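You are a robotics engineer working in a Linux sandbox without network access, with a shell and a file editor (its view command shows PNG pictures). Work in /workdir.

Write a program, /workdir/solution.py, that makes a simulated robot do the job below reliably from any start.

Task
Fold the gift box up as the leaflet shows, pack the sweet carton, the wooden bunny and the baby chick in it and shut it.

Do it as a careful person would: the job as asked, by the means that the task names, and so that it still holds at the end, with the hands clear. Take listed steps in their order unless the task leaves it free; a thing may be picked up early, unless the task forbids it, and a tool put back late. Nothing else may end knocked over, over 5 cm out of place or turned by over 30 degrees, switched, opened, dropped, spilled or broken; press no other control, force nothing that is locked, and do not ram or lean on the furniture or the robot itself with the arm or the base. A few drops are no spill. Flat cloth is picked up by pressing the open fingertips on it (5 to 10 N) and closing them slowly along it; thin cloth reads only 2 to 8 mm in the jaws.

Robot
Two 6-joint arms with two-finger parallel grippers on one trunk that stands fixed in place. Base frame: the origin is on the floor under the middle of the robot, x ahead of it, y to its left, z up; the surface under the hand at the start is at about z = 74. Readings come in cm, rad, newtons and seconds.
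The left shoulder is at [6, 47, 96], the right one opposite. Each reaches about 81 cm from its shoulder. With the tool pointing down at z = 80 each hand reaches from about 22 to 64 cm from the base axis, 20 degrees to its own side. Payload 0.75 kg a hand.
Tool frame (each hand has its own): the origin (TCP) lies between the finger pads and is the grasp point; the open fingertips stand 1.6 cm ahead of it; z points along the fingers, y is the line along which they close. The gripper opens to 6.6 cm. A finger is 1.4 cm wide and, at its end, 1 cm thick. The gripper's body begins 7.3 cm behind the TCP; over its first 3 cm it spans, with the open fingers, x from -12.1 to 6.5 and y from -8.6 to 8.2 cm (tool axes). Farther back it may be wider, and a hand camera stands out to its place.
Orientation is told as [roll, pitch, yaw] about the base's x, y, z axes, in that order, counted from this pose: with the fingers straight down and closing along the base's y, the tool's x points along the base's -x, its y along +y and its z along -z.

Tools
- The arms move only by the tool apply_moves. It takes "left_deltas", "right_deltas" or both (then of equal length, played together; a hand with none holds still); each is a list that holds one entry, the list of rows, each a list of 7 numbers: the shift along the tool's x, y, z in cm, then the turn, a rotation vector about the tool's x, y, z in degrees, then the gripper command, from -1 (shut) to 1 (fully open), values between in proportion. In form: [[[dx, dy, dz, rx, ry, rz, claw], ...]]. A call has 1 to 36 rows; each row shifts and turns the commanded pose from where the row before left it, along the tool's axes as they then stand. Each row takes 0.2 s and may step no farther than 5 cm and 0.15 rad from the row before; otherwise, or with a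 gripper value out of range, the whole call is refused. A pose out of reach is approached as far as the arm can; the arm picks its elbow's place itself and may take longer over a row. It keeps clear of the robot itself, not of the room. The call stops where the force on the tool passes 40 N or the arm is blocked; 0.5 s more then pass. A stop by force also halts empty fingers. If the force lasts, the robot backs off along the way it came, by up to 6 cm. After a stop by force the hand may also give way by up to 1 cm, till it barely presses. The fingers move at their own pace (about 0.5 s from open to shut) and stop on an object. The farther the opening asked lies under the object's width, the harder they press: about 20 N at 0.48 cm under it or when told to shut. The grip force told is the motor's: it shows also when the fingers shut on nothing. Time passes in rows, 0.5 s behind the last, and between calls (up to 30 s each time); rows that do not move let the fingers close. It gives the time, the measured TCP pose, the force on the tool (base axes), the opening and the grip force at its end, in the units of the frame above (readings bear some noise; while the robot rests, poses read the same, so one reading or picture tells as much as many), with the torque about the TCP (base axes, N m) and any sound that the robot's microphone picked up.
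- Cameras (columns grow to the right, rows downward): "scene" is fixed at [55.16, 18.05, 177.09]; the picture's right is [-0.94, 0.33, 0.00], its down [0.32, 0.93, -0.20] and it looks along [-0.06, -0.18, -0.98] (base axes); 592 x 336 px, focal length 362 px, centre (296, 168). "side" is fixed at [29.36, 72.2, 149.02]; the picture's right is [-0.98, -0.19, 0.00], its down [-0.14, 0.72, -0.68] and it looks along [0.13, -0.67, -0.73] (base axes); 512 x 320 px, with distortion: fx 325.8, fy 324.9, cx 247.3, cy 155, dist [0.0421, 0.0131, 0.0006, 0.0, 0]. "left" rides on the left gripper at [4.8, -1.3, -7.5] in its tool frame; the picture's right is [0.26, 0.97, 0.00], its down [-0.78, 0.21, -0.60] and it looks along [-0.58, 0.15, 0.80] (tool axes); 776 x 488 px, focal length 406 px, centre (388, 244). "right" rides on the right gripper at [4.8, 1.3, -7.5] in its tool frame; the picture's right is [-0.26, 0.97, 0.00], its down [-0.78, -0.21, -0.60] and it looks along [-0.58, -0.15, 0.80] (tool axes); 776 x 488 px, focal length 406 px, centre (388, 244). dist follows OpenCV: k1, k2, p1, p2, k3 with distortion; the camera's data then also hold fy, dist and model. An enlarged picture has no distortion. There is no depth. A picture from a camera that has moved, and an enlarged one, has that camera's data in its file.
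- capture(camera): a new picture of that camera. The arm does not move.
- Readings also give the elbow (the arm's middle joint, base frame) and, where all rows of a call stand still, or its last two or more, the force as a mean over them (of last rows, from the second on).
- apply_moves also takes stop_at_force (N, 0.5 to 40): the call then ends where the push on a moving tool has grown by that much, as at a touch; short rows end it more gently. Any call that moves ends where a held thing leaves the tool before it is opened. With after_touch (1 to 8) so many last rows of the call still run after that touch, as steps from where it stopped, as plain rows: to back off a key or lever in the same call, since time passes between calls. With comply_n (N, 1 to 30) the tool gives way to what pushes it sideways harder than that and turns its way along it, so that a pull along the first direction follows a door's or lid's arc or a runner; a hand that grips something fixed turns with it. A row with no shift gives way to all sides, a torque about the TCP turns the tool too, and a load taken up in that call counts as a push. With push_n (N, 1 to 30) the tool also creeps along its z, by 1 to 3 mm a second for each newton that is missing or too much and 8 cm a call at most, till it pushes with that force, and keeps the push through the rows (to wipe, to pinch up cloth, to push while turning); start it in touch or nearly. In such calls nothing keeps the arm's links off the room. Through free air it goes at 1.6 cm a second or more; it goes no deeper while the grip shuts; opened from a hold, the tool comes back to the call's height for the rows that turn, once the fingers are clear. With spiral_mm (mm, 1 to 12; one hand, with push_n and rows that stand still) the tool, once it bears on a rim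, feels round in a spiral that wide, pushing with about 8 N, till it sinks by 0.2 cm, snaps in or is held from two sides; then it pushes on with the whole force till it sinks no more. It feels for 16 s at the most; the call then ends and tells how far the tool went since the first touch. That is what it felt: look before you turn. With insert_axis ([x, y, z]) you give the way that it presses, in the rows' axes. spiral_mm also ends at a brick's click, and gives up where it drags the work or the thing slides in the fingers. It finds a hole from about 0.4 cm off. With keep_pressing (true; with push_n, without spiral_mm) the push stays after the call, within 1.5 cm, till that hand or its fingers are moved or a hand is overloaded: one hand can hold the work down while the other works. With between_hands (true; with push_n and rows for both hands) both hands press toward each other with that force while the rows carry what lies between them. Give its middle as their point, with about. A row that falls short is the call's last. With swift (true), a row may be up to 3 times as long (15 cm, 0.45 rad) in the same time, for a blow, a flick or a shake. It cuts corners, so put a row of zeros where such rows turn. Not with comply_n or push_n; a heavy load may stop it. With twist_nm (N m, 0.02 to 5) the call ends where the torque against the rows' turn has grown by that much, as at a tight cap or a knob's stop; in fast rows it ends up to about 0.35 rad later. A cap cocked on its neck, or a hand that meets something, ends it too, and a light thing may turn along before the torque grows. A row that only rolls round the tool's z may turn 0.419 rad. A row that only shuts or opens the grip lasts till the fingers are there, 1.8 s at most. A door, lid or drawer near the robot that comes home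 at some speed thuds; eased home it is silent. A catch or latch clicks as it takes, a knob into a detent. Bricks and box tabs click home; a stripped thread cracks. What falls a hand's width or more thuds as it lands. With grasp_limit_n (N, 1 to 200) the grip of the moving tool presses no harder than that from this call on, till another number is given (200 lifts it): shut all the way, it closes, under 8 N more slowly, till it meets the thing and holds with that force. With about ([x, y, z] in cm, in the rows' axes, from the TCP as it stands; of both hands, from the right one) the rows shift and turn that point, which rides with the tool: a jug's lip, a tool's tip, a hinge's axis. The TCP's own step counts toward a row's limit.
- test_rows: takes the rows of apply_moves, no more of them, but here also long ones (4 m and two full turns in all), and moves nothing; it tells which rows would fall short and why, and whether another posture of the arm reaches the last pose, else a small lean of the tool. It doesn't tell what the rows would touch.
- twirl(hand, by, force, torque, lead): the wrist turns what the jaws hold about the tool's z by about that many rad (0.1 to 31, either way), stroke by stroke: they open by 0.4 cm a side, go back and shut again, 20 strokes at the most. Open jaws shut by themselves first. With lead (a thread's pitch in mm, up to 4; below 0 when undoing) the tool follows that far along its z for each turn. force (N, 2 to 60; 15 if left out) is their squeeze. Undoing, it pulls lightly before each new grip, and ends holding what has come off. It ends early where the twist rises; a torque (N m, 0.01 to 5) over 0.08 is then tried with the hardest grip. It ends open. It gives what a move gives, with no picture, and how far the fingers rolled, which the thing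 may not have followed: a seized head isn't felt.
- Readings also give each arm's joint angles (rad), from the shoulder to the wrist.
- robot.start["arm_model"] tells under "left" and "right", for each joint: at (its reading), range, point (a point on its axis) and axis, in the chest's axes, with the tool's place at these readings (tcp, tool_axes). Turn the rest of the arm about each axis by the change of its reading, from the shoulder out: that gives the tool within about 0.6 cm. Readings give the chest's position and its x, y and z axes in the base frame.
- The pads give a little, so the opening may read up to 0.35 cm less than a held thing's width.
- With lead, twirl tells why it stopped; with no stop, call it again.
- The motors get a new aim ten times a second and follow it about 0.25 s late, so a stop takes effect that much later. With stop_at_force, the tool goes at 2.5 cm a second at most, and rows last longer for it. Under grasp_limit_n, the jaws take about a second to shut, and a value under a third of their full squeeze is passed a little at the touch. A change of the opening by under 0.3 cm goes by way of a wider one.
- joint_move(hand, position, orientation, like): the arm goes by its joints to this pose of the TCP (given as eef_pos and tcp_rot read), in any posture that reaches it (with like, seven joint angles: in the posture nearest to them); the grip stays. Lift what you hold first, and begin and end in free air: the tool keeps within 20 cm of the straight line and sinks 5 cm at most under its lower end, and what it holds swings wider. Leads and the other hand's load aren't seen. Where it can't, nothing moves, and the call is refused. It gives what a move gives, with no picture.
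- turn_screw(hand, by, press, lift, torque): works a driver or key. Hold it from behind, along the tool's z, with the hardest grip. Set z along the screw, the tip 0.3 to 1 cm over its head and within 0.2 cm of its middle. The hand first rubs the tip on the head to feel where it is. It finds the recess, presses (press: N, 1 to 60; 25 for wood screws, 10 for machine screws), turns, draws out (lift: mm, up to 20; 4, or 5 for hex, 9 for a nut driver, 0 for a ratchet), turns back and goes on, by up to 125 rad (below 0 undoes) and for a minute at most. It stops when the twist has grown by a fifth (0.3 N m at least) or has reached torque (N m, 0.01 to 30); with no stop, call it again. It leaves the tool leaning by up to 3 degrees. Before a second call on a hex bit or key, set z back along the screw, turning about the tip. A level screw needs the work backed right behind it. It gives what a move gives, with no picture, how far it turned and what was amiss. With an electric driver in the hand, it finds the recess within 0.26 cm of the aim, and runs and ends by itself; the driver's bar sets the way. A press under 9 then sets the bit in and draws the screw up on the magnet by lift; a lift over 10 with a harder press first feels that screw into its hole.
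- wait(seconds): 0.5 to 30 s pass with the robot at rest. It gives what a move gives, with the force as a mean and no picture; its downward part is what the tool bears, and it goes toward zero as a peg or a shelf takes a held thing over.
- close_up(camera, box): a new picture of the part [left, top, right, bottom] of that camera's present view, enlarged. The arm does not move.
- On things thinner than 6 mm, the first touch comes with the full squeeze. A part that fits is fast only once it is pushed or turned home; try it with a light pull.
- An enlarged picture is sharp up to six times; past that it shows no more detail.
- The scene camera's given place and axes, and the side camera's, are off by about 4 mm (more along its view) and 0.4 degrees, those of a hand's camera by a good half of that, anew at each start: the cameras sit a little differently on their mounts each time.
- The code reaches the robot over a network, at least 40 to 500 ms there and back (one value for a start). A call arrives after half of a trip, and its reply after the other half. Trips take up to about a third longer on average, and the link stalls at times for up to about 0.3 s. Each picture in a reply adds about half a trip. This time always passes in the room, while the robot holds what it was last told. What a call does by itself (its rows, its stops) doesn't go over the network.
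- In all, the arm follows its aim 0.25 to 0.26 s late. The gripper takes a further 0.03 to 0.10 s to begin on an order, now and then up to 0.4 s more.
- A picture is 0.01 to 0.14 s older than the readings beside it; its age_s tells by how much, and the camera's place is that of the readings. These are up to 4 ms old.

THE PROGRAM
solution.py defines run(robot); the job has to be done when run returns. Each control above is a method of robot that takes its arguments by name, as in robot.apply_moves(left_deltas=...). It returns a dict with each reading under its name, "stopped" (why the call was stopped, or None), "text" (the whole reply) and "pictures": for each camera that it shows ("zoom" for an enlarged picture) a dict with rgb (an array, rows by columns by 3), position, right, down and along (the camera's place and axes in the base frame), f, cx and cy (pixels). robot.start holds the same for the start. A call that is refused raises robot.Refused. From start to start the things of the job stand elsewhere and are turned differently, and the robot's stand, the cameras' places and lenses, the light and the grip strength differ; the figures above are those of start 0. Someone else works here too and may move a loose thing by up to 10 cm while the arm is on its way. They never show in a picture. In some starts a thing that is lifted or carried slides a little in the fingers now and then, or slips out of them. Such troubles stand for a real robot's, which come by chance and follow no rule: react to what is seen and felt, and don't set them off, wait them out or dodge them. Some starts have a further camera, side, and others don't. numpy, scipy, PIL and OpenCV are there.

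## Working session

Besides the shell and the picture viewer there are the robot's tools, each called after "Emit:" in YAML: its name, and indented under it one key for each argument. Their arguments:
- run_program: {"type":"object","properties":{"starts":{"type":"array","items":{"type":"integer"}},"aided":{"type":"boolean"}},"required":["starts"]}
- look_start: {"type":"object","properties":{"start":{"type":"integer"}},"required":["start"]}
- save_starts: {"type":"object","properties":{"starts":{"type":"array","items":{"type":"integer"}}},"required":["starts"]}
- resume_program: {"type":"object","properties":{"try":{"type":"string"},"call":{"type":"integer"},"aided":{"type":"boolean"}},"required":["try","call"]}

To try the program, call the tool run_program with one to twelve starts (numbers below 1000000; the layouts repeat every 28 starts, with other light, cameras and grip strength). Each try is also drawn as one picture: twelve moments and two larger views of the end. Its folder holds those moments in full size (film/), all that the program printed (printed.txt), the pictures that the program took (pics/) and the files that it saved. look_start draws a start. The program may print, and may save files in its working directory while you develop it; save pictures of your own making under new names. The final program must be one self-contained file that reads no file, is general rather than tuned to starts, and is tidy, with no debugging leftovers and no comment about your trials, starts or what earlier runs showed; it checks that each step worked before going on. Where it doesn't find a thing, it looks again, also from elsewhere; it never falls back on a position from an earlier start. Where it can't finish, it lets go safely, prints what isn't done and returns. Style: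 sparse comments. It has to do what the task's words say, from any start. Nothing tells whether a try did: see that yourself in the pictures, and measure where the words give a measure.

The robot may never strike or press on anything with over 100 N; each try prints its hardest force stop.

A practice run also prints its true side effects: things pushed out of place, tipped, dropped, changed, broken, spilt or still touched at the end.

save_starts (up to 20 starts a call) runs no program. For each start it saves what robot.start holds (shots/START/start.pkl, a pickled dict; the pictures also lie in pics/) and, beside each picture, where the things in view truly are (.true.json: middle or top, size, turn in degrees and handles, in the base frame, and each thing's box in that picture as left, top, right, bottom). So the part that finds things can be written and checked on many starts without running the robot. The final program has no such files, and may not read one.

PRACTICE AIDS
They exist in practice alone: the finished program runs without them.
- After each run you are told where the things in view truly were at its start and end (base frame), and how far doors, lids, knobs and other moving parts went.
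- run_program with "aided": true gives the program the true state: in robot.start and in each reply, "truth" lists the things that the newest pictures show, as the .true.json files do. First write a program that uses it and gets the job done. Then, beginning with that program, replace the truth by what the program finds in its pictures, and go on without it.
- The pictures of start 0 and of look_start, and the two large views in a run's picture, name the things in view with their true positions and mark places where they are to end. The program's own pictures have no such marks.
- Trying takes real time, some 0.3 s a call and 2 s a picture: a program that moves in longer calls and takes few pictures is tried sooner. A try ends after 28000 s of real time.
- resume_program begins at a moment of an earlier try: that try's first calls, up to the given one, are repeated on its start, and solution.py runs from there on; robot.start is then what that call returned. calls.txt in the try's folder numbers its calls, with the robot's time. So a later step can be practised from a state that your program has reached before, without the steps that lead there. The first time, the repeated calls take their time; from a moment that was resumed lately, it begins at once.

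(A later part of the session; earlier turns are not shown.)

```bash
cd /workdir; cat dev.py p9.py t6.py; cat fake.py | head -80
```

```text
import pickle, time, copy, traceback, os
os.environ['OMP_NUM_THREADS']=os.environ['OPENBLAS_NUM_THREADS']='1'
from m_job import *
cv2.setNumThreads(1)
np.set_printoptions(precision=1,suppress=True,linewidth=200)
SEEN=set();T0=time.time();LIMIT=[1e12];PROBE=[]
START=int(os.getcwd().split('start')[-1]) if 'start' in os.getcwd() else -1
class Spy:
    def __init__(s,robot,n=0):
        s.r=robot;s.start=robot.start;s.Refused=robot.Refused;s.n=n;s.truth={};s.fresh=set();s.t=0;s.last={}
        s.take(robot.start)
    def take(s,r):
        s.t=r.get('time_s',s.t)
        for t in r.get('truth') or []: s.truth[t['name']]=t;s.fresh.add(t['name'])
    def __getattr__(s,k):
        if k.startswith('__'): raise AttributeError(k)
        def f(**a):
            s.n+=1
            r=getattr(s.r,k)(**a); s.take(r)
            return r
        return f
def log(*a,f='log.txt',**k):
    with open(f,'a') as o: print(*a,file=o,**k)
def vlog(*a,**k): log(*a,f='verbose.txt',**k)
def both(*a,**k): log(*a,**k);vlog(*a,**k)
def tkey(n): return 'gift box '+{'front':'front wall','back':'back wall','tuck':'tuck flap'}.get(n,n.replace('outer','outer wall').replace('inner','inner wall').replace('top','wall top').replace('wing','lid wing'))
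def abbr(n): return ''.join(w[0] for w in n.split()).upper()+('' if ' ' in n else n[1])
def to_cal(M,p):
    a,b,(dy,)=M.frame;return turn(Z,dy)@(np.array(p,float)-[*a,0])+[*b,0]
def true_box(M):
    T=M.robot.truth;b=T['gift box']
    return Box([*to_cal(M,b['centre'])[:2],b['yaw']+90+M.frame[2][0]]+[T[tkey(n)]['now'] if tkey(n) in T else M.box[n] for n in NAMES[1:]])
def short(M,state=None,key='a'):
    T=M.robot.truth;last=M.robot.last.setdefault(key,{});out=[]
    if state is None:
        if 'gift box' not in T: return ''
        state=true_box(M).state;b=T['gift box'];ex=[b['centre'][2],b['tilt']]
    else: ex=[74.1,0]
    for n,v in zip(NAMES[1:],state[3:]):
        if abs(v-last.get(n,0))>1.5: last[n]=v;out.append(abbr(n)+f'{v:.0f}')
    v=np.r_[state[:3],ex]
    if np.abs((v-last.get('box',0))/[.25,.25,1.5,.25,1.5]).max()>1: last['box']=v;out.append('box(%.1f %.1f %.0f'%tuple(v[:3])+(' z%.1f t%.0f)'%tuple(v[3:]) if v[3]>74.25 or v[4]>1 else ')'))
    for k in('sweet carton','wooden bunny','baby chick'):
        if k in T and key=='v':
            t=T[k];v=np.r_[to_cal(M,t['centre']),t['yaw'],t['tilt']]
            if k in last and np.abs((v-last[k])/[.3,.3,.3,5,5]).max()>1:
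                out.append(k.split()[1]+'(%.1f %.1f %.1f %.0f t%.0f)'%(*Box(state).local(v[:3]),v[3]-state[2],v[4]));last[k]=v
            last.setdefault(k,v)
    return ' '.join(out)
def pack_view(v): return dict(png=cv2.imencode('.png',v.picture['rgb'])[1],f=v.f,cx=v.centre[0],cy=v.centre[1],pose=(v.p,v.R))
def unpack_view(d):
    p=dict(d,rgb=cv2.imdecode(d['png'],1));v=View(p,d['gains'] if 'gains' in d else balance(p),d['pose']);v.rgb=p['rgb'];return v
class Dev(Job):
    aided=False
    frame=((0,0),(0,0),(0,))
    def ckpt(s):
        s.vs=None;rb,rp=s.robot,s.reply;s.robot=s.reply=None;lens=s.lens;s.lens=copy.copy(lens)
        s.lens.__dict__={k:v for k,v in lens.__dict__.items() if k in('f','centre','size','p','R')}
        pickle.dump((s,rb.n,rb.truth),open(f'ck_{rb.n}.pkl','wb'));s.robot,s.reply=rb,rp
    def move(s,h,*p,**a):
        try: super().move(h,*p,**a)
        finally:
            arm=s.arms[h];heard=' '.join(l for l in s.reply.get('text','').split('\n') if 'heard' in l)[:80]
            vlog('  ',s.robot.n,h[0],'%.1f %.1f %.2f'%tuple(s.box.local(arm.pose[0])+[0,0,.1]),'e %.1f %.1f %.1f'%tuple(s.box.R[0].T@(arm.pose[0]-arm.goal[0])),'f %.0f %.0f %.0f'%tuple(arm.force),'g%.1f'%arm.gap,short(s,key='v'),heard)
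    def call(s,name,**a):
        r=super().call(name,**a)
        if 'out of reach' in r.get('text',''): both(' [SHORT',s.robot.n,[l[:300] for l in r['text'].split('\n') if 'out of reach' in l],']',end='')
        for l in r.get('text','').split('\n'):
            k=re.sub(r'[-\d., ]+','',l)[:60]
            if k not in SEEN: SEEN.add(k);log(s.robot.n,l[:300],f='lines.txt')
        if r.get('stopped'): both(' [STOP',s.robot.n,r['stopped'][:70]+']',end='')
        return r
    def travel(s,h,*p,**a):
        super().travel(h,*p,**a)
        if s.box and (t:=short(s,key='v')): vlog('  ',s.robot.n,h[0],'travel',t)
    def choose(s,work,hold=None,**k):
        r=super().choose(work,hold,**k);vlog('   chose',work.h,'%.1f'%r[0],r[1],r[2]);log(' %s%s%.1f'%(work.h[0],'+'*bool(hold),r[0]),end='');return r
    def next_step(s):
        if time.time()>LIMIT[0] or (PROBE and s.box['back']>30): raise Stuck('real time is up')
        s.ckpt();n=s.robot.n;todo=super().next_step()
        if todo: both('\n%d %ds cpu%d %dm'%(n,s.robot.t,time.process_time(),(time.time()-T0)/60),todo[0]+':',end='');vlog()
        return todo
    def perform(s,*a):
        try: return super().perform(*a)
        except Failed as e: both(' FAILED',e,end='');raise
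    def record(s,views,prior,folds,kind,seen=None):
        R=s.robot
        if s.aided:
            for y,h in((12,'left'),(-12,'right')):
                if kind=='look' and any(tkey(n) not in R.fresh for n in NAMES[1:] if (h in n or ' ' not in n) and not('ear' in n and s.box.over(h)>150)): s.around(s.box.point([0,y,3]),6)
        rec=dict(kind=kind,prior=prior,folds=folds,state=true_box(s).state if s.aided else None,fresh=set(R.fresh),truth=copy.deepcopy(R.truth),held=s.held and s.held[:2],
            arms={h:(*a.pose,a.grip,a.q+a.offset) for h,a in s.arms.items()},views=[dict(pack_view(v),gains=s.gains['scene' if v.size[0]==s.lens.size[0] else min(HANDS,key=lambda h:np.linalg.norm(s.arms[h].camera()[0]-v.p))]) for v in views],locked=dict(s.locked),seen=seen,tries=dict(s.tries))
        pickle.dump(rec,open(f'look_{R.n:04d}.pkl','wb'))
    def aim(s,h,gift):
        d=super().aim(h,gift);log(' aim',d,end='');return d
def figs(s):
    b=Box(s);return np.r_[s[:3],b['front'],b['back'],b['back']+b['lid'],b['tuck'],[v for h in HANDS for v in(b[h+' front ear'],b[h+' back ear'],b[h+' wing'],b[h+' outer'],b.over(h))]]
FN='x y yaw Fr Ba Tot Tu LFE LBE LW LO LV RFE RBE RW RO RV'.split()
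FP=[[]]*3+[['front'],['back'],['back','lid'],['tuck']]+[[h+' '+p for p in ps] for h in HANDS for ps in(['front ear'],['back ear'],['wing'],['outer'],['top','inner'])]
TOL=np.array([.3,.3,2,6,5,5,8]+[9,9,8,6,9]*2)
class Aided(Dev):
    aided=True
    kind='look'
    def views(s,*a):
        s.robot.fresh=set();s.vs=super().views(*a);return s.vs
    def see(s,folds):
        box,q=super().see(folds);s.record(s.vs,s.box.state,folds,s.kind,(box.state,q));s.vs=None
        t=true_box(s).state
        bad=['%s %.1f/%.1f'%(n,a,b) for n,a,b,tol,ps in zip(FN,figs(box.state),figs(t),TOL,FP) if abs(a-b)>tol and all(tkey(p) in s.robot.fresh for p in ps)]
        if s.kind=='look': both(' ->',short(s,box.state),end='')
        if q<.7 or bad and s.kind=='look': both(' !q%.2f@%d'%(q,s.robot.n),*bad,'tilt%.0f'%s.robot.truth['gift box']['tilt'] if s.robot.truth['gift box']['tilt']>2 else '',end='')
        vlog();return box,q
    def confirm(s):
        s.kind='confirm'
        try: super().confirm()
        finally: s.kind='look'
    def find_gifts(s):
        n=s.robot.n;super().find_gifts()
        if s.frame[0][0]: both(' {%d pics'%(s.robot.n-n),*['%s(%.1f %.1f|%.1f %.1f t%.0f)'%(k[:2],*s.box.local(g.foot)[:2],*s.box.local(to_cal(s,T['centre']))[:2],T['tilt']) for k,g in s.gifts.items() for T in [t for n_,t in s.robot.truth.items() if n_.endswith(k) and 'goal' not in n_][:1] if s.inside(g) or np.linalg.norm((to_cal(s,T['centre'])-g.foot)[:2])>1.3],'}',end='')
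    def calibrate(s):
        super().calibrate();t=true_box(s)
        s.frame=(t.state[:2],s.box.state[:2],(s.box.state[2]-t.state[2],))
        log('cal',s.box.state[:3],t.state[:3],list(s.gifts),end='')
def go(robot,cls,resume=None,then=None):
    if resume:
        M,n,T=pickle.load(open('/workdir/runs/'+resume,'rb'));M.__class__=cls;M.robot=Spy(robot,n);M.reply=robot.start;M.robot.truth={**T,**M.robot.truth}
    else: M=cls(Spy(robot))
    try:
        if not resume: M.calibrate()
        if then: then(M)
        else: M.work()
        both('\nDONE')
    except Exception as e:
        both('\nEND',e if isinstance(e,(Failed,Stuck)) else traceback.format_exc()[-1200:])
    M.ckpt();both(M.robot.n,'%ds cpu%d'%(M.robot.t,time.process_time()))
from dev import *
VAR=[(4.6,0),(4.2,1),(3.0,1),(5.5,1),(3.0,0)]
def trial(M,h,tilt,P,tw,full=False):
    g=OTHER[h];M.box=flat_box(*true_box(M).state[:3]);box=M.box;y0=box.state[2]
    inward,ahead=M.along(h,0,-1,0),box.vector(X)
    def pose(a):
        c,s=polar(a);ce,se=polar(a+min(a/4,3))
        R=turn(box.vector([ce,0,se]),-SIDE[h]*np.interp(a,(0,2,10,20,36),(-4,9,14,16,35)))@M.stance(h,-tilt,0,0)
        return M.at(h,WIDE+17.7*c,7.84,17.7*s)-R[:,1]*np.sign(R[:,1]@inward)+0.7*R[:,0]*np.sign(R[:,0]@ahead),R
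    def st():
        t=true_box(M);return '%.0f/%.0f y%.1f'%(t['back'],t['lid'],t.state[2]-y0)
    def mom():
        m=np.array(M.reply[g+'_moment']);c=M.arms[g].pose[1][:,1];return 'm%.1f/%.1f'%(m@unit(cross(c,Z)),m[2])
    M.attempt=1;M.wait(.5);log('\n P%.1f tw%d'%(P,tw),mom(),end=' ')
    n=M.robot.n;error,P=M.catch_edge(h,*pose(0),inward,P-3.6);log('c%d'%(M.robot.n-n),st(),mom(),end=' | ')
    if tw:
        M.brace(g,-cross(pose(0)[0]-M.arms[g].pose[0],P*inward)[2]/100*0.85);log(st(),mom(),end=' | ')
    arc=lambda *A:[way(pose(a)[0]+error,pose(a)[1],push=P*inward,speed=12) for a in A]
    M.move(h,*arc(.5,1.2,2,3,6,10,15,19));log(st(),mom(),end=' | ')
    if full:
        for A in((25,30),(35,40,44)):
            M.move(h,*arc(*A));log(st(),end=' ');M.wait(2.5);log(st(),end=' | ')
        M.move(h,*arc(40,35,30))
        last=30
    else:
        M.wait(2);log(st(),end=' ');M.wait(2);log(st(),end=' | ');M.move(h,*arc(15,10,6));last=6
    if tw: M.brace(g,0)
    M.move(h,way(),way(arc(last)[0][0]-2.5*inward+Z));log('end',st(),end='')
def probe(M):
    ch=[]
    for step in map(M.lift_back,HANDS):
        ch.append((*M.choose(step,step.hold),step))
        if ch[-1][0]>.6: break
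    room,option,grasp,step=max(ch,key=lambda c:c[0]);h=step.h;log(option,grasp,end='')
    M.watch(h);M.take_hold(OTHER[h],step.hold,grasp);M.look({})
    for i in range(6):
        try: trial(M,h,option[0],*VAR[(i+START)%5 if i<5 else START%2],full=i==5)
        except Failed as e:
            log('FAILED',str(e)[:50],end='');M.stand_back(True);M.look({});M.take_hold(OTHER[h],M.on_floor(OTHER[h]),grasp)
import sys;sys.argv=sys.argv[:1]
from fake import *
import p9
p9.true_box=lambda M:M.box;p9.log=print
M=off.setup(23,True,Fake);M.room=M.things;M.o='';M.low=0;M.robot.n=0;M.reply={'left_moment':[0,0,0],'right_moment':[0,0,0]}
for a in M.arms.values(): a.sent=a.fk(a.q)
p9.probe(M)
"""offline dry run: ideal robot and ideal folding. fake.py START..."""
import sys,os;sys.path.insert(0,'/workdir')
from dev import *
import dev,off
from lib0 import truth
dev.vlog=lambda *a,**k:None
class Fake(Job):
    T=0
    def call(s,name,**a):
        for k,v in a.items():
            if k.endswith('_deltas'):
                r=np.array(v[0]);assert len(r)<37 and np.linalg.norm(r[:,:3],axis=1).max()<5 and np.radians(np.linalg.norm(r[:,3:6],axis=1).max())<.15,r
        s.T+=a.get('seconds',.7)+.2*max([len(v[0]) for k,v in a.items() if k.endswith('_deltas')]+[0])
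        return {'stopped':None,'text':''}
    def play(s,plans,**a):
        super().play(plans,**a)
        for h in plans: s.arms[h].q=s.arms[h].q_goal.copy();s.arms[h].gap=3.3 if s.gift else .5
    gift=False
    def confirm(s): pass
    def aim(s,h,g): return np.zeros(3)
    def look(s,folds): s.box=s.box.folded(folds or {})
    def find_gifts(s): s.note({})
    def choose(s,work,hold=None,**k):
        r=super().choose(work,hold,**k);s.o+=' %s%.1f'%(work.h[0],r[0]);s.low=max(r[0],s.low)
        if r[0]<0 and r[0]>-2 and WHY: s.o+='['+off.explain(s,work.h,work.plan(*r[1]),hold and hold.plan(*r[2]))+']'
        return r
    def next_step(s):
        if s.o and (s.low<LOW or 'FAIL' in s.o or 'move' in s.o and 0): print('  ',s.o,s.box.state[:3] if 'move' in s.o else '',flush=True)
        t=super().next_step();s.o=t and t[0];s.low=-99;s.gift=t and 'pack' in t[0];return t
    def perform(s,*a):
        try: return super().perform(*a)
        except Failed as e: s.o+=' FAIL '+str(e);raise
WHY=True;LOW=0
for n in map(int,sys.argv[1:]):
    M=off.setup(n,True,Fake);M.room=M.things;M.o='';T=truth(n);t0=time.process_time()
    for name,(k,d) in {'carton':('sweet carton',0),'bunny':('wooden bunny',90),'chick':('baby chick',90)}.items():
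        g=find_gift(M.lens,name,M.level)
        if g is None and k in T: g=Gift(name,[*T[k]['centre'][:2],74.4],T[k]['yaw']+d)
        if g: M.gifts[name]=g
    for a in M.arms.values(): a.sent=a.fk(a.q)
    print(n,M.box.state[:3]);M.note({})
    try: M.work();print('   done',end='')
    except Stuck as e: print('   END',e,end='')
    print(' sim %d cpu %d'%(M.T,time.process_time()-t0),flush=True)
```

```bash
cd /workdir; ls runs | tail -30; cat ed.py off.py
```

```text
074_start33
075_start33
077_start1
077_start1000
077_start1003
077_start1006
077_start1014
077_start1015
077_start1016
077_start1017
077_start1019
077_start1022
077_start1024
077_start1025
078_start1003
078_start1006
078_start1017
078_start1024
078_start1031
078_start13
078_start24
078_start3
078_start30
078_start50
079_start1003
079_start1017
079_start13
079_start24
079_start3
079_start30
def sub(f,a,b,n=1):
    s=open('/workdir/'+f).read();assert s.count(a)>=1,(f,a);assert n==0 or s.count(a)==n,(f,a,s.count(a));open('/workdir/'+f,'w').write(s.replace(a,b))
"""offline planning helpers"""
import sys,os,pickle,time;sys.path.insert(0,'/workdir')
os.environ['OMP_NUM_THREADS']=os.environ['OPENBLAS_NUM_THREADS']='1'
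from m_task import *
from lib0 import truth
np.set_printoptions(precision=1,suppress=True,linewidth=200)
class R0:
    Refused=Exception
    def __init__(s,n): s.start=pickle.load(open(f'/workdir/shots/{n}/start.pkl','rb'))
def setup(n=5,things=False,cls=Folder):
    M=cls(R0(n));b=truth(n)['gift box'];M.box=flat_box(*b['centre'][:2],b['yaw']+90)
    if things: M.free,M.things=survey(M.lens)
    for h,a in M.arms.items():
        a.q=a.q_goal=a.posture(np.array([24,SIDE[h]*54,100.]),turn(Z,-SIDE[h]*20)@DOWN)[0]
    return M
def who(self,arm,p,R,grip,box,touched):
    e=arm.posture(p,R)[2];c=box_cloud(box,touched)
    cs={n:clearance(arm,p,R,grip,c[SPOT_PANEL==i],e) for i,n in enumerate(NAMES)}
    cs['env']=clearance(arm,p,R,grip,self.things[:0],e)-.002
    cs['things']=clearance(arm,p,R,grip,self.things,e)-.001
    w=min(cs,key=cs.get);return '%.1f%s'%(cs[w],w.replace('left ','l').replace('right ','r').replace(' ','')) if cs[w]<.6 else ''
def es(arm,q,miss,*_):
    if miss>.02: return ' X%.1f'%miss
    lim=np.minimum(q-arm.limits[:,0],arm.limits[:,1]-q)
    return (' L%d'%lim.argmin() if lim.min()<.22 else '')+(' q2=%.2f'%q[2] if q[2]<.42 else '')+(' S%.2f'%q[4] if abs(q[4])<.25 else '')
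def explain(self,h,stages,held):
    arm=self.arms[h];other=self.arms[OTHER[h]];o=[];rest=(*other.goal,other.grip);head=''
    if held:
        rest,borne=held[0][:3],held[1];head='H'+es(other,*other.posture(*rest[:2]))
    for pt,box,touched in filter(None,stages):
        if not pt: o.append('h:'+(who(self,other,*rest,box,borne) if held else ''));continue
        p,R,grip=pt[:3]
        q,miss,e=arm.posture(p,R)
        c=clearance(arm,p,R,grip,arm_cloud(other,*rest),e);w=who(self,arm,p,R,grip,box,touched)
        hw=who(self,other,*rest,box,borne) if held else ''
        o.append(w+es(arm,q,miss)+(' %.1farm'%c if c<.6 and c<clearance(arm,p,R,grip,self.things,e) else '')+(' H:'+hw if hw else ''))
    return head+' '+'|'.join(o)
def test(M,step,why=False):
    room,a,b=M.choose(step,step.hold)
    if why: print('  %.1f'%room,a,b,explain(M,step.h,step.plan(*a),step.hold and step.hold.plan(*b)))
    return room
UP={'back':85,'lid':5};UP2={**UP,'front':88};EARS={**UP2,**{f'{h} {w} ear':88 for h in HANDS for w in('front','back')}}
def side(h,o,t,i): return {f'{h} outer':o,f'{h} top':t,f'{h} inner':i}
RD={**EARS,**side('right',90,90,90)};DONE={**RD,**side('left',90,90,90)};WINGS={**DONE,'left wing':92,'right wing':92}
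MAIN={'lf':({'back':81,'lid':5},lambda M:M.lift_front('left')),'bb':({'back':81,'lid':5,'front':50},lambda M:M.bend_back('left',150)),
'bf':({**UP,'front':50},lambda M:M.bend_front('left',147)),'lbe':(UP2,lambda M:M.fold_ear('left','back',148)),
'lfe':({**UP2,'left back ear':88},lambda M:M.fold_ear('left','front',152)),
'rbe':({**UP2,'left back ear':88,'left front ear':88},lambda M:M.fold_ear('right','back',148)),
'rfe':({**EARS,'right front ear':0},lambda M:M.fold_ear('right','front',152)),'sq':({**EARS,'back':75},lambda M:M.square_back('right'))}
for h,B in(('right',EARS),('left',RD)):
    MAIN[h[0]+'li']=(B,lambda M,h=h:M.lift_side(h));MAIN[h[0]+'ra']=({**B,**side(h,0,5,23)},lambda M,h=h:M.raise_side(h))
    MAIN[h[0]+'ro']=({**B,**side(h,48,10,28)},lambda M,h=h:M.roll_side(h));MAIN[h[0]+'cl']=({**B,**side(h,90,80,100)},lambda M,h=h:M.click_side(h))
LID={'lw':(DONE,lambda M:M.fold_wing('left',155)),'rw':({**DONE,'left wing':92},lambda M:M.fold_wing('right',155)),
'tu':(WINGS,lambda M:M.fold_tuck('right',95)),'sh':({**WINGS,'tuck':56},lambda M:M.shut_lid('right'))}
def row(M,place,steps,why=False):
    o=[]
    for k,(f,s) in steps.items():
        M.box=flat_box(*place).folded(f)
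        if why: print(k,end='')
        o.append(test(M,s(M),why))
    print('%-14s'%(place,),' '.join('%4.1f'%v for v in o),flush=True)
def head(steps): print(' '*14,' '.join('%4s'%k for k in steps))
```

```bash
cd /workdir; for d in runs/079*; do echo "== $d"; cat $d/log.txt; echo; done | cut -c1-200
```

```text
== runs/079_start1003
cal [36.7 17.2  7.9] [37.1 17.2  8. ] ['bunny', 'carton', 'chick'] l+0.9[14.] [-1.1  6.7 79.2 46. ] -> box(36.7 17.3 8)
 P5.5 tw1 m0.7/-0.0 c8 -0/0 y-2.0 m0.8/0.0 | -0/0 y-2.0 m0.7/-0.3 | 0/0 y-3.0 m0.8/-0.2 | -0/0 y-3.0 -0/0 y-3.0 | end -0/0 y-3.0
 P3.0 tw0 m0.8/0.2 c4 -0/0 y0.0 m0.6/-0.1 | 0/0 y0.0 m0.7/0.1 | 0/0 y0.0 0/0 y0.0 | end 0/0 y0.0
 P4.6 tw0 m0.7/0.1 c4 -0/0 y-1.0 m0.7/0.0 | -0/0 y-1.0 m0.7/0.1 | -0/0 y-1.0 -0/0 y-1.0 | end -0/0 y-1.0
 P4.2 tw1 m0.7/0.1 c4 -0/0 y-1.0 m0.7/-0.0 | 0/0 y-1.0 m0.9/-0.1 | -0/0 y-2.0 m0.9/0.0 | -0/0 y-2.0 -0/0 y-2.0 | end -0/0 y-2.0
 P3.0 tw1 m0.7/0.1 c4 -0/0 y0.0 m0.7/0.1 | -0/0 y0.0 m0.8/-0.2 | 0/0 y-1.0 m0.8/-0.1 | 0/0 y-1.0 0/0 y-1.0 | end 0/0 y-1.0
 P4.2 tw1 m0.7/0.0 c4 -0/0 y-1.0 m0.7/0.0 | -0/0 y-1.0 m0.8/-0.2 | -0/0 y-1.0 m0.8/-0.2 | -0/0 y-1.0 -0/0 y-1.0 | -0/0 y-1.0 -0/0 y-1.0 | end -0/0 y-1.0
DONE
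126 210s cpu23

== runs/079_start1017
cal [ 36.  11. -17.] [ 35.7  10.9 -17. ] ['bunny', 'carton', 'chick'] l+0.7[32.5] [-1.   2.2 55.1 35.2] -> box(36.0 11.1 -17)
 P3.0 tw1 m-0.5/0.0 c7 0/-0 y0.0 m-0.6/-0.1 | 0/-0 y-1.0 m-0.2/-0.3 | 13/9 y-1.0 m-0.2/-0.4 | 13/9 y-1.0 13/9 y-1.0 | end 0/0 y-1.0
 P5.5 tw1 m-0.2/0.3  [STOP 71 stopped in row 5 (right hand): the force on the tool passed its limit ]FAILED stopped in row 5 (right hand): the force on the to -> 
 P3.0 tw0 m-0.6/-0.0 c8 0/-0 y0.0 m-0.6/-0.0 | 12/9 y0.0 m-0.7/-0.0 | 12/10 y0.0 12/10 y0.0 | end 0/-0 y0.0
 P4.6 tw0 m-0.6/-0.0 c7 0/-0 y-1.0 m-0.7/-0.1 | 13/9 y-1.0 m-0.7/-0.1 | 13/10 y-1.0 13/10 y-1.0 | end 0/0 y-1.0
 P4.2 tw1 m-0.6/-0.0 c6 0/0 y-1.0 m-0.7/-0.3 | 0/0 y-1.0 m0.2/-0.3 | 13/9 y-1.0 m0.2/-0.2 | 13/9 y-1.0 13/9 y-1.0 | end 0/-0 y-1.0
 P4.2 tw1 m-0.6/-0.1 c4 0/-0 y0.0 m-0.6/-0.1 | 0/-0 y-1.0 m0.0/-0.4 | 12/9 y-1.0 m0.1/-0.4 | 0/-0 y-1.0 0/-0 y-1.0 | 0/-0 y-1.0 0/-0 y-1.0 | end 0/-0 y-1.0
DONE
140 247s cpu25

== runs/079_start13
cal [33.5 16.3 14.2] [33.5 16.  14. ] ['bunny', 'carton', 'chick'] l+1.2[14.] [-1.  5. 70. 47.] -> box(33.5 16.3 14)
 P5.5 tw1 m0.6/0.0 c5 0/0 y-2.0 m0.6/0.1 | 0/0 y-2.0 m0.8/-0.1 | 12/9 y-3.0 m0.8/-0.0 | 12/9 y-3.0 12/9 y-3.0 | end 0/-0 y-3.0
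 P3.0 tw0 m0.6/0.1 c8 0/-0 y0.0 m0.5/0.1 | 12/10 y-1.0 m0.6/0.1 | 12/10 y-1.0 -0/0 y-1.0 | end -0/0 y-1.0
 P4.6 tw0 m0.6/0.1 c4 -0/0 y0.0 m0.6/0.1 | 12/10 y-2.0 m0.6/0.1 | 13/10 y-2.0 13/10 y-2.0 | end -0/0 y-2.0
 P4.2 tw1 m0.5/0.1 c4 0/-0 y-1.0 m0.6/0.1 | -0/-0 y-1.0 m0.6/-0.0 | 11/9 y-2.0 m0.7/0.1 | 11/9 y-2.0 11/9 y-2.0 | end 0/-0 y-2.0
 P3.0 tw1 m0.5/0.1 c4 -0/0 y0.0 m0.5/0.1 | -0/0 y0.0 m0.8/0.0 | 11/9 y-1.0 m0.7/0.0 | 11/9 y-1.0 11/9 y-1.0 | end -0/0 y-1.0
 P4.2 tw1 m0.4/0.1 c4 -0/0 y0.0 m0.5/0.0 | -0/0 y0.0 m0.8/-0.1 | 12/9 y-1.0 m0.8/-0.0 | 20/12 y-2.0 20/12 y-2.0 | 5/-2 y-2.0 5/-2 y-2.0 | end 5/-2 y-2.0
DONE
126 233s cpu23

== runs/079_start24
cal [ 37.1  12.  -23.5] [ 36.8  11.9 -24. ] ['carton', 'bunny', 'chick'] l+0.5 r+-9.9[38.] [-1.1  4.9 67.5 47.7] -> box(37.1 12.0 -24)
 P3.0 tw0 m-0.3/0.0 c7 0/-0 y0.0 m-0.3/0.0 | 13/9 y-1.0 m-0.3/-0.0 | 13/10 y-1.0 13/10 y-1.0 | end 1/-1 y-1.0
 P4.6 tw0 m-0.4/-0.0 c4 0/-0 y0.0 m-0.4/-0.0 | 1/-1 y-1.0 m-0.4/-0.0 | 1/-1 y-1.0 1/-1 y-1.0 | end 1/-1 y-1.0
 P4.2 tw1 m-0.4/-0.0 c7 0/-1 y-1.0 m-0.4/-0.0 | 0/-1 y-1.0 m0.4/-0.0 | 13/10 y-2.0 m0.4/-0.0 | 13/10 y-2.0 13/10 y-2.0 | end 0/-0 y-2.0
 P3.0 tw1 m-0.3/0.1 c5 0/-0 y-1.0 m-0.4/0.1 | 0/-0 y-1.0 m0.1/-0.1 | 13/10 y-1.0 m0.1/-0.1 | 13/10 y-1.0 13/10 y-1.0 | end 0/-0 y-1.0
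 P5.5 tw1 m-0.4/-0.0 c4 0/-0 y-1.0 m-0.5/-0.1 | 0/-0 y-2.0 m0.5/-0.1 | 0/-1 y-4.0 m0.6/-0.0 | 0/-1 y-4.0 0/-1 y-4.0 | end 0/-1 y-4.0
 P4.6 tw0 m-0.5/0.0 c4 0/-0 y0.0 m-0.5/-0.0 | 1/-1 y-2.0 m-0.5/0.0 | 1/-1 y-2.0 1/-1 y-2.0 | 1/-1 y-2.0 1/-1 y-2.0 | end 1/-1 y-2.0
DONE
127 228s cpu25

== runs/079_start3
cal [ 32.    2.7 -15.1] [ 32.3   2.9 -15. ] ['chick', 'bunny', 'carton'] l+0.3 r+0.8[22.4] [-0.9  5.  70.1 47.6] -> box(32.0 2.7 -15)
 P5.5 tw1 m-0.4/0.1 c5 -0/-0 y0.0 m-0.4/0.0 | -0/-0 y0.0 m-0.8/0.1 | 12/9 y1.0 m-0.7/0.0 | 12/9 y1.0 12/9 y1.0 | end -0/0 y2.0
 P3.0 tw0 m-0.5/-0.1 c4 -0/-0 y0.0 m-0.4/-0.0 | 1/-1 y0.0 m-0.4/-0.1 | 1/-1 y0.0 1/-1 y0.0 | end 1/-1 y0.0
 P4.6 tw0 m-0.4/-0.0 c4 1/-1 y1.0 m-0.4/-0.0 | 13/10 y1.0 m-0.4/-0.0 | 13/10 y1.0 13/10 y1.0 | end 0/-0 y1.0
 P4.2 tw1 m-0.4/-0.0 c4 0/-0 y1.0 m-0.4/-0.0 | 0/-0 y1.0 m-0.8/0.2 | 12/8 y1.0 m-0.7/0.1 | 12/8 y1.0 12/8 y1.0 | end -0/0 y1.0
 P3.0 tw1 m-0.4/-0.0 c4 -0/0 y1.0 m-0.3/-0.0 | -0/0 y1.0 m-0.7/0.1 | 0/-0 y1.0 m-0.7/0.1 | 0/-0 y1.0 0/-0 y1.0 | end 0/-0 y1.0
 P4.2 tw1 m-0.4/0.1 c4 0/-0 y0.0 m-0.4/0.0 | -0/-0 y0.0 m-0.7/0.1 | 12/9 y0.0 m-0.7/0.1 | 20/12 y1.0 20/12 y1.0 | 4/-1 y1.0 4/-1 y1.0 | end 4/-1 y1.0
DONE
122 219s cpu26

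== runs/079_start30
cal [ 27.7   2.5 -25.2] [ 28.3   2.4 -25. ] ['bunny', 'carton', 'chick'] l+0.4 r+1.3[14.] [-1.  5. 70. 47.] -> box(27.7 2.5 -25)
 P4.6 tw0 m-0.3/0.1 c5 -0/-0 y0.0 m-0.4/0.0 | 1/-2 y1.0 m-0.5/0.0 | 1/-1 y1.0 1/-1 y1.0 | end 1/-1 y1.0
 P4.2 tw1 m-0.4/0.0 c4 1/-1 y0.0 m-0.4/0.0 | 1/-1 y0.0 m-0.8/0.2 | 12/8 y0.0 m-0.7/0.1 | 12/8 y1.0 12/8 y1.0 | end -0/-0 y1.0
 P3.0 tw1 m-0.6/-0.1 c4 0/-0 y0.0 m-0.6/-0.0 | -0/-0 y0.0 m-0.8/0.1 | 0/-0 y0.0 m-0.7/0.1 | 0/-0 y0.0 0/-0 y0.0 | end 0/-0 y0.0
 P5.5 tw1 m-0.4/-0.0 c4 0/0 y0.0 m-0.3/-0.0 | 0/0 y0.0 m-0.7/0.2 | 12/8 y1.0 m-0.7/0.0 | 12/8 y1.0 12/8 y1.0 | end -0/0 y1.0
 P3.0 tw0 m-0.4/-0.0 c4 -0/0 y0.0 m-0.4/-0.0 | 0/-0 y0.0 m-0.4/-0.0 | 0/-0 y0.0 0/-0 y0.0 | end 0/-0 y0.0
 P4.6 tw0 m-0.5/-0.0 c4 0/-0 y0.0 m-0.3/0.0 | 13/9 y1.0 m-0.4/-0.0 | -0/0 y1.0 -0/0 y1.0 | -0/0 y1.0 -0/0 y1.0 | end -0/0 y1.0
DONE
120 216s cpu25
```

```bash
cd /workdir; for d in runs/077*; do echo "== $d"; grep -c . $d/log.txt; grep -E "lift the back|raise the back|^cal" $d/log.txt | cut -c1-150; done
```

```text
== runs/077_start1
34
cal [ 31.9  12.8 -11.8] [ 32.3  12.7 -12. ] ['bunny', 'carton', 'chick']
42 87s cpu19 2m lift the back wall: l+0.9 -> box(31.9 12.8 -12) l0.9 -> Ba14 Li-2 box(32.1 12.7 -14)
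66 140s cpu21 3m raise the back wall: l-0.2 l+-0.3 r+0.1 -> Li-0 Tu2 RW-2 r0.1 -> Ba44 box(32.4 12.8 -12)
86 197s cpu30 5m raise the back wall: l+1.0 -> LFE2 RW1 l1.0 -> Ba79 Li2 Tu-0 RFE2
== runs/077_start1000
12
cal [26.7 13.3 -9.8] [ 25.9  13.3 -10. ] ['carton', 'bunny', 'chick']
42 80s cpu21 9m lift the back wall: l+0.9 -> box(26.7 13.3 -10) l2.0 -> Ba15 Li-3 LFE2 LO2 box(26.9 13.2 -12)
65 132s cpu23 14m raise the back wall: l-2.2 l+-1.1 r+-0.2 -> RO2 r0.4 -> Ba45 Li1 LW-2 box(27.3 13.2 -9)
86 191s cpu37 21m raise the back wall: l+-1.4 r+1.1 -> Tu-2 LO-0 r1.1 -> Ba80
== runs/077_start1003
13
cal [36.7 17.1  7.8] [37.1 17.2  8. ] ['bunny', 'chick', 'carton']
42 75s cpu17 2m lift the back wall: l+0.9 -> box(36.7 17.2 8) l1.7 -> LO2 box(37.0 17.1 6)
65 120s cpu19 3m lift the back wall: l1.3 -> Ba2 Tu2 LT-2 LI-2 box(37.3 16.8 3)
81 150s cpu20 4m lift the back wall: l1.2 -> 
95 179s cpu21 5m lift the back wall: l1.0 -> box(37.8 16.5 -0)
109 207s cpu22 6m lift the back wall: l1.0 -> box(38.1 16.3 -3)
123 236s cpu23 7m lift the back wall: l1.0 -> 
139 267s cpu23 8m lift the back wall: l1.0 -> Tu3 box(38.5 15.9 -6)
154 297s cpu24 9m lift the back wall: l1.0 -> Li-2 box(38.9 15.5 -10)
170 328s cpu25 10m lift the back wall: l0.8 -> RBE2 RO2
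187 361s cpu26 11m lift the back wall:
END could not lift the back wall
== runs/077_start1006
42
cal [ 32.7  20.6 -10.7] [ 33.   20.3 -11. ] ['bunny', 'chick', 'carton']
42 75s cpu19 2m lift the back wall: l+0.8 -> box(32.7 20.7 -11) l1.5 -> Ba9 Tu2 RFE2 RO2 box(33.0 20.7 -13)
67 124s cpu22 3m raise the back wall: l-1.3 l+0.3 r+-1.5 [SHORT 73 ["right hand out of reach, approached as far as the arm can: row 5 (row 5: the arm 
84 162s cpu32 4m lift the back wall: l+0.9 -> Fr0 Ba12 LFE1 RBE2 RO5 !q0.96@95 RFE 20.2/1.3  l1.8 -> Ba17 box(33.4 20.6 -16) !q0.95@112 RFE 20.2/1.2 
112 209s cpu35 6m raise the back wall: l-1.4 l+-0.8 r+-1.9 [SHORT 118 ["right hand out of reach, approached as far as the arm can: row 3 (row 3: the a
134 246s cpu50 7m lift the back wall: l+0.8 -> Fr-1 Ba17 LFE2 RO3 !q0.93@143 RFE 24.0/1.2  l1.5 -> box(34.0 20.9 -19) !q0.93@158 RFE 24.0/1.2 
158 297s cpu53 8m raise the back wall: l-0.3 l+-0.8 r+-1.1 [SHORT 164 ["right hand out of reach, approached as far as the arm can: row 3 (row 3: the a
180 333s cpu69 10m lift the back wall: l+0.7 -> Fr-2 Ba17 LFE3 RO0 !q0.95@191 RFE 23.1/1.1  l1.4 -> LW-2 box(34.5 20.9 -23) !q0.93@207 RFE 23.1/1.1 
207 387s cpu72 11m raise the back wall: l-0.8 l+-0.7 r+-0.9 [SHORT 216 ["right hand out of reach, approached as far as the arm can: row 5 (row 5: the 
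235 428s cpu88 12m lift the back wall: l+0.5 r+-23.4 -> Fr-2 Ba18 LFE2 !q0.94@244 RFE 29.0/1.1  l1.2 -> Tu0 RW2 box(35.1 20.4 -27) !q0.94@258 RFE 29.0
258 480s cpu93 14m raise the back wall: l-1.3 l+-0.8 r+-0.4 -> Fr0 LFE1 RW1 !q0.90@268 RFE 28.6/1.0  r-0.4 -> Ba43 Li1 LW1 LO-0 RFE3
278 534s cpu104 15m raise the back wall: l+-0.7 r+1.0 -> LFE-1 LI2 RT-1 r1.0 -> Ba78 LFE1 LT0
== runs/077_start1014
11
cal [25.4  3.6 -3.4] [26.1  3.2 -4. ] ['chick', 'carton', 'bunny']
42 86s cpu20 10m lift the back wall: l+1.6 -> box(25.4 3.6 -3) l1.6 -> Ba4 Li-4 LW-2 LO2
66 137s cpu23 14m lift the back wall: l1.3 -> Ba11 LT-2 RBE2 box(25.5 3.5 -5)
82 170s cpu23 18m raise the back wall: l-2.2 l+-2.0 r+-0.8 -> Li-1 Tu2 LW1 RBE0 r0.9 -> Fr2 Ba30 Li18 Tu-0 LFE2 LW-12
102 230s cpu38 25m raise the back wall: r-0.9 l+-1.2 r+-0.9 -> RO2 r1.0 -> Ba27 Tu2 RT-2 box(25.1 3.3 -7)
123 295s cpu53 32m raise the back wall: r-1.0 l+-1.8 r+-0.8 -> Ba23 r0.9 -> Ba27 Li20 LT0 RI-2
144 356s cpu67 38m raise the back wall: r-0.8 l+-1.2 r+-0.6 ->  r1.0 -> Ba29
165 418s cpu80 43m raise the back wall: r-0.6 l+-1.4 r+-0.5 -> LO-0 RFE-2 r1.0 -> 
185 477s cpu94 50m raise the back wall: r-0.5 l+-1.4 r+-0.0 -> RT-3 r1.2 -> 
== runs/077_start1015
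32
cal [37.5 15.8 -7.8] [37.9 15.8 -8. ] ['chick', 'carton', 'bunny']
42 83s cpu18 2m lift the back wall: l+0.8 -> box(37.5 15.8 -8) l0.8 -> Ba9 Li-3 RBE2 box(37.8 15.6 -10)
67 135s cpu20 3m raise the back wall: l0.0 l+0.0 r+-2.0 -> Tu2 LO2 RO2 l0.2 -> Ba45 Li0 box(38.2 15.5 -13)
88 193s cpu28 5m raise the back wall: l+0.8 -> RO-0 l0.9 -> Ba79 Tu0 LT-2 RFE2 RBE-0
== runs/077_start1016
13
cal [ 26.1   2.8 -19.7] [ 25.9   2.6 -20. ] ['chick', 'bunny', 'carton']
42 89s cpu22 10m lift the back wall: l+0.7 -> box(26.1 2.8 -20) l0.8 -> Ba2 Li-3 Tu2
67 146s cpu25 15m lift the back wall: l0.7 -> 
81 180s cpu26 20m lift the back wall: l0.7 -> 
95 213s cpu28 23m lift the back wall: l0.7 -> 
109 247s cpu29 27m lift the back wall: l0.7 -> box(26.1 2.8 -22)
122 280s cpu30 31m lift the back wall: l0.6 -> 
135 312s cpu32 34m lift the back wall: l0.6 -> 
149 346s cpu33 38m lift the back wall: l0.6 -> RO2
164 381s cpu34 41m lift the back wall: l0.6 -> LW-2
180 416s cpu36 44m lift the back wall:
END could not lift the back wall
== runs/077_start1017
34
cal [ 36.  11. -17.] [ 35.7  10.9 -17. ] ['chick', 'carton', 'bunny']
42 78s cpu19 2m lift the back wall: l+0.7 -> box(36.0 11.1 -17) l0.8 -> Li-2
66 128s cpu22 3m lift the back wall: l0.6 -> Ba4 box(36.2 10.9 -19)
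81 161s cpu23 4m lift the back wall: l0.6 -> Ba14 Tu2
95 192s cpu24 5m raise the back wall: l-0.6 l+-0.6 r+0.2 -> LBE2 LO2 r0.2 -> Ba45 Li1 box(36.7 11.0 -17)
115 244s cpu33 7m raise the back wall: l+0.6 ->  l0.7 -> Ba81 Li-1 Tu-33 LBE-0 box(36.4 11.2 -17)
== runs/077_start1019
13
cal [31.1 10.3 -8.4] [31.2  9.9 -9. ] ['carton', 'chick', 'bunny']
42 77s cpu21 9m lift the back wall: l+0.9 -> box(31.1 10.3 -9) l0.9 -> Ba13 Li-4 Tu2 box(31.3 10.2 -11)
66 128s cpu23 13m raise the back wall: l-0.7 l+-0.1 r+0.1 -> LO2 RO2 r0.2 -> Ba43 Li2 box(31.7 10.3 -7)
86 181s cpu34 20m raise the back wall: l+1.0 -> Tu1 LW2 RW2 l0.9 -> Ba78 RFE2
== runs/077_start1022
13
cal [ 29.    5.3 -21.5] [ 28.5   5.3 -22. ] ['chick', 'bunny', 'carton']
42 83s cpu18 2m lift the back wall: l+0.7 -> box(29.0 5.4 -21) l0.9 -> Tu2
67 136s cpu21 5m lift the back wall: l0.7 -> Ba2 Li-3 LFE2
83 170s cpu22 10m lift the back wall: l0.7 -> 
99 205s cpu23 13m lift the back wall: l0.7 -> box(29.0 5.3 -23)
113 238s cpu25 17m lift the back wall: l0.7 [STOP 120 stopped in row 5 (right hand): the force on the tool passed its limit ] FAILED stopped in row 5 
129 271s cpu27 22m lift the back wall: l+0.7 -> LT-2 l0.8 -> 
155 320s cpu30 27m lift the back wall: l0.7 [STOP 164 stopped in row 2 (right hand): the force on the tool passed its limit ] FAILED stopped in row 2 
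173 355s cpu33 31m lift the back wall: l+0.6 ->  l0.8 -> 
199 405s cpu35 36m lift the back wall: l0.6 -> Ba4 RI2
216 440s cpu37 40m lift the back wall:
END could not lift the back wall
== runs/077_start1024
41
cal [ 34.    7.5 -24.1] [ 33.9   8.1 -23. ] ['bunny', 'carton', 'chick']
96 182s cpu35 4m lift the back wall: l+0.4 r+0.1 -> Li-2 LO2 box(34.0 7.6 -24) l0.4 -> Ba2 Li-3 RBE-2
121 233s cpu40 6m lift the back wall: l0.4 [STOP 126 stopped in row 5 (right hand): the force on the tool passed its limit ] FAILED stopped in row 5 (
135 263s cpu43 7m lift the back wall: l+0.4 r+0.2 -> Fr0 l0.4 -> Ba6 Tu2
160 310s cpu48 8m lift the back wall: l0.4 -> Ba15 box(34.0 7.4 -26)
176 343s cpu50 9m raise the back wall: l-0.6 l+-0.6 r+1.1 ->  r1.1 -> Ba45 Li1 LI2 box(34.6 7.7 -21)
196 394s cpu57 11m raise the back wall: l+0.5 r+1.1 ->  r1.0 -> Ba79 LFE2
== runs/077_start1025
34
cal [32.5  5.5 19.6] [32.6  5.6 20. ] ['bunny', 'chick', 'carton']
42 78s cpu18 2m lift the back wall: l+1.9 -> box(32.5 5.5 20) l2.0 -> Fr2 Ba6 LO2 RBE2
64 123s cpu19 3m lift the back wall: l2.0 -> Ba14 LT-2 box(32.8 5.4 18)
80 153s cpu20 4m raise the back wall: l-0.7 l+1.0 -> Tu-2 LI-2 RFE2 l1.0 -> Ba44 Tu1 box(33.2 5.5 16)
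100 200s cpu24 6m raise the back wall: l+1.3 ->  l1.3 -> Ba79 RBE-1
```

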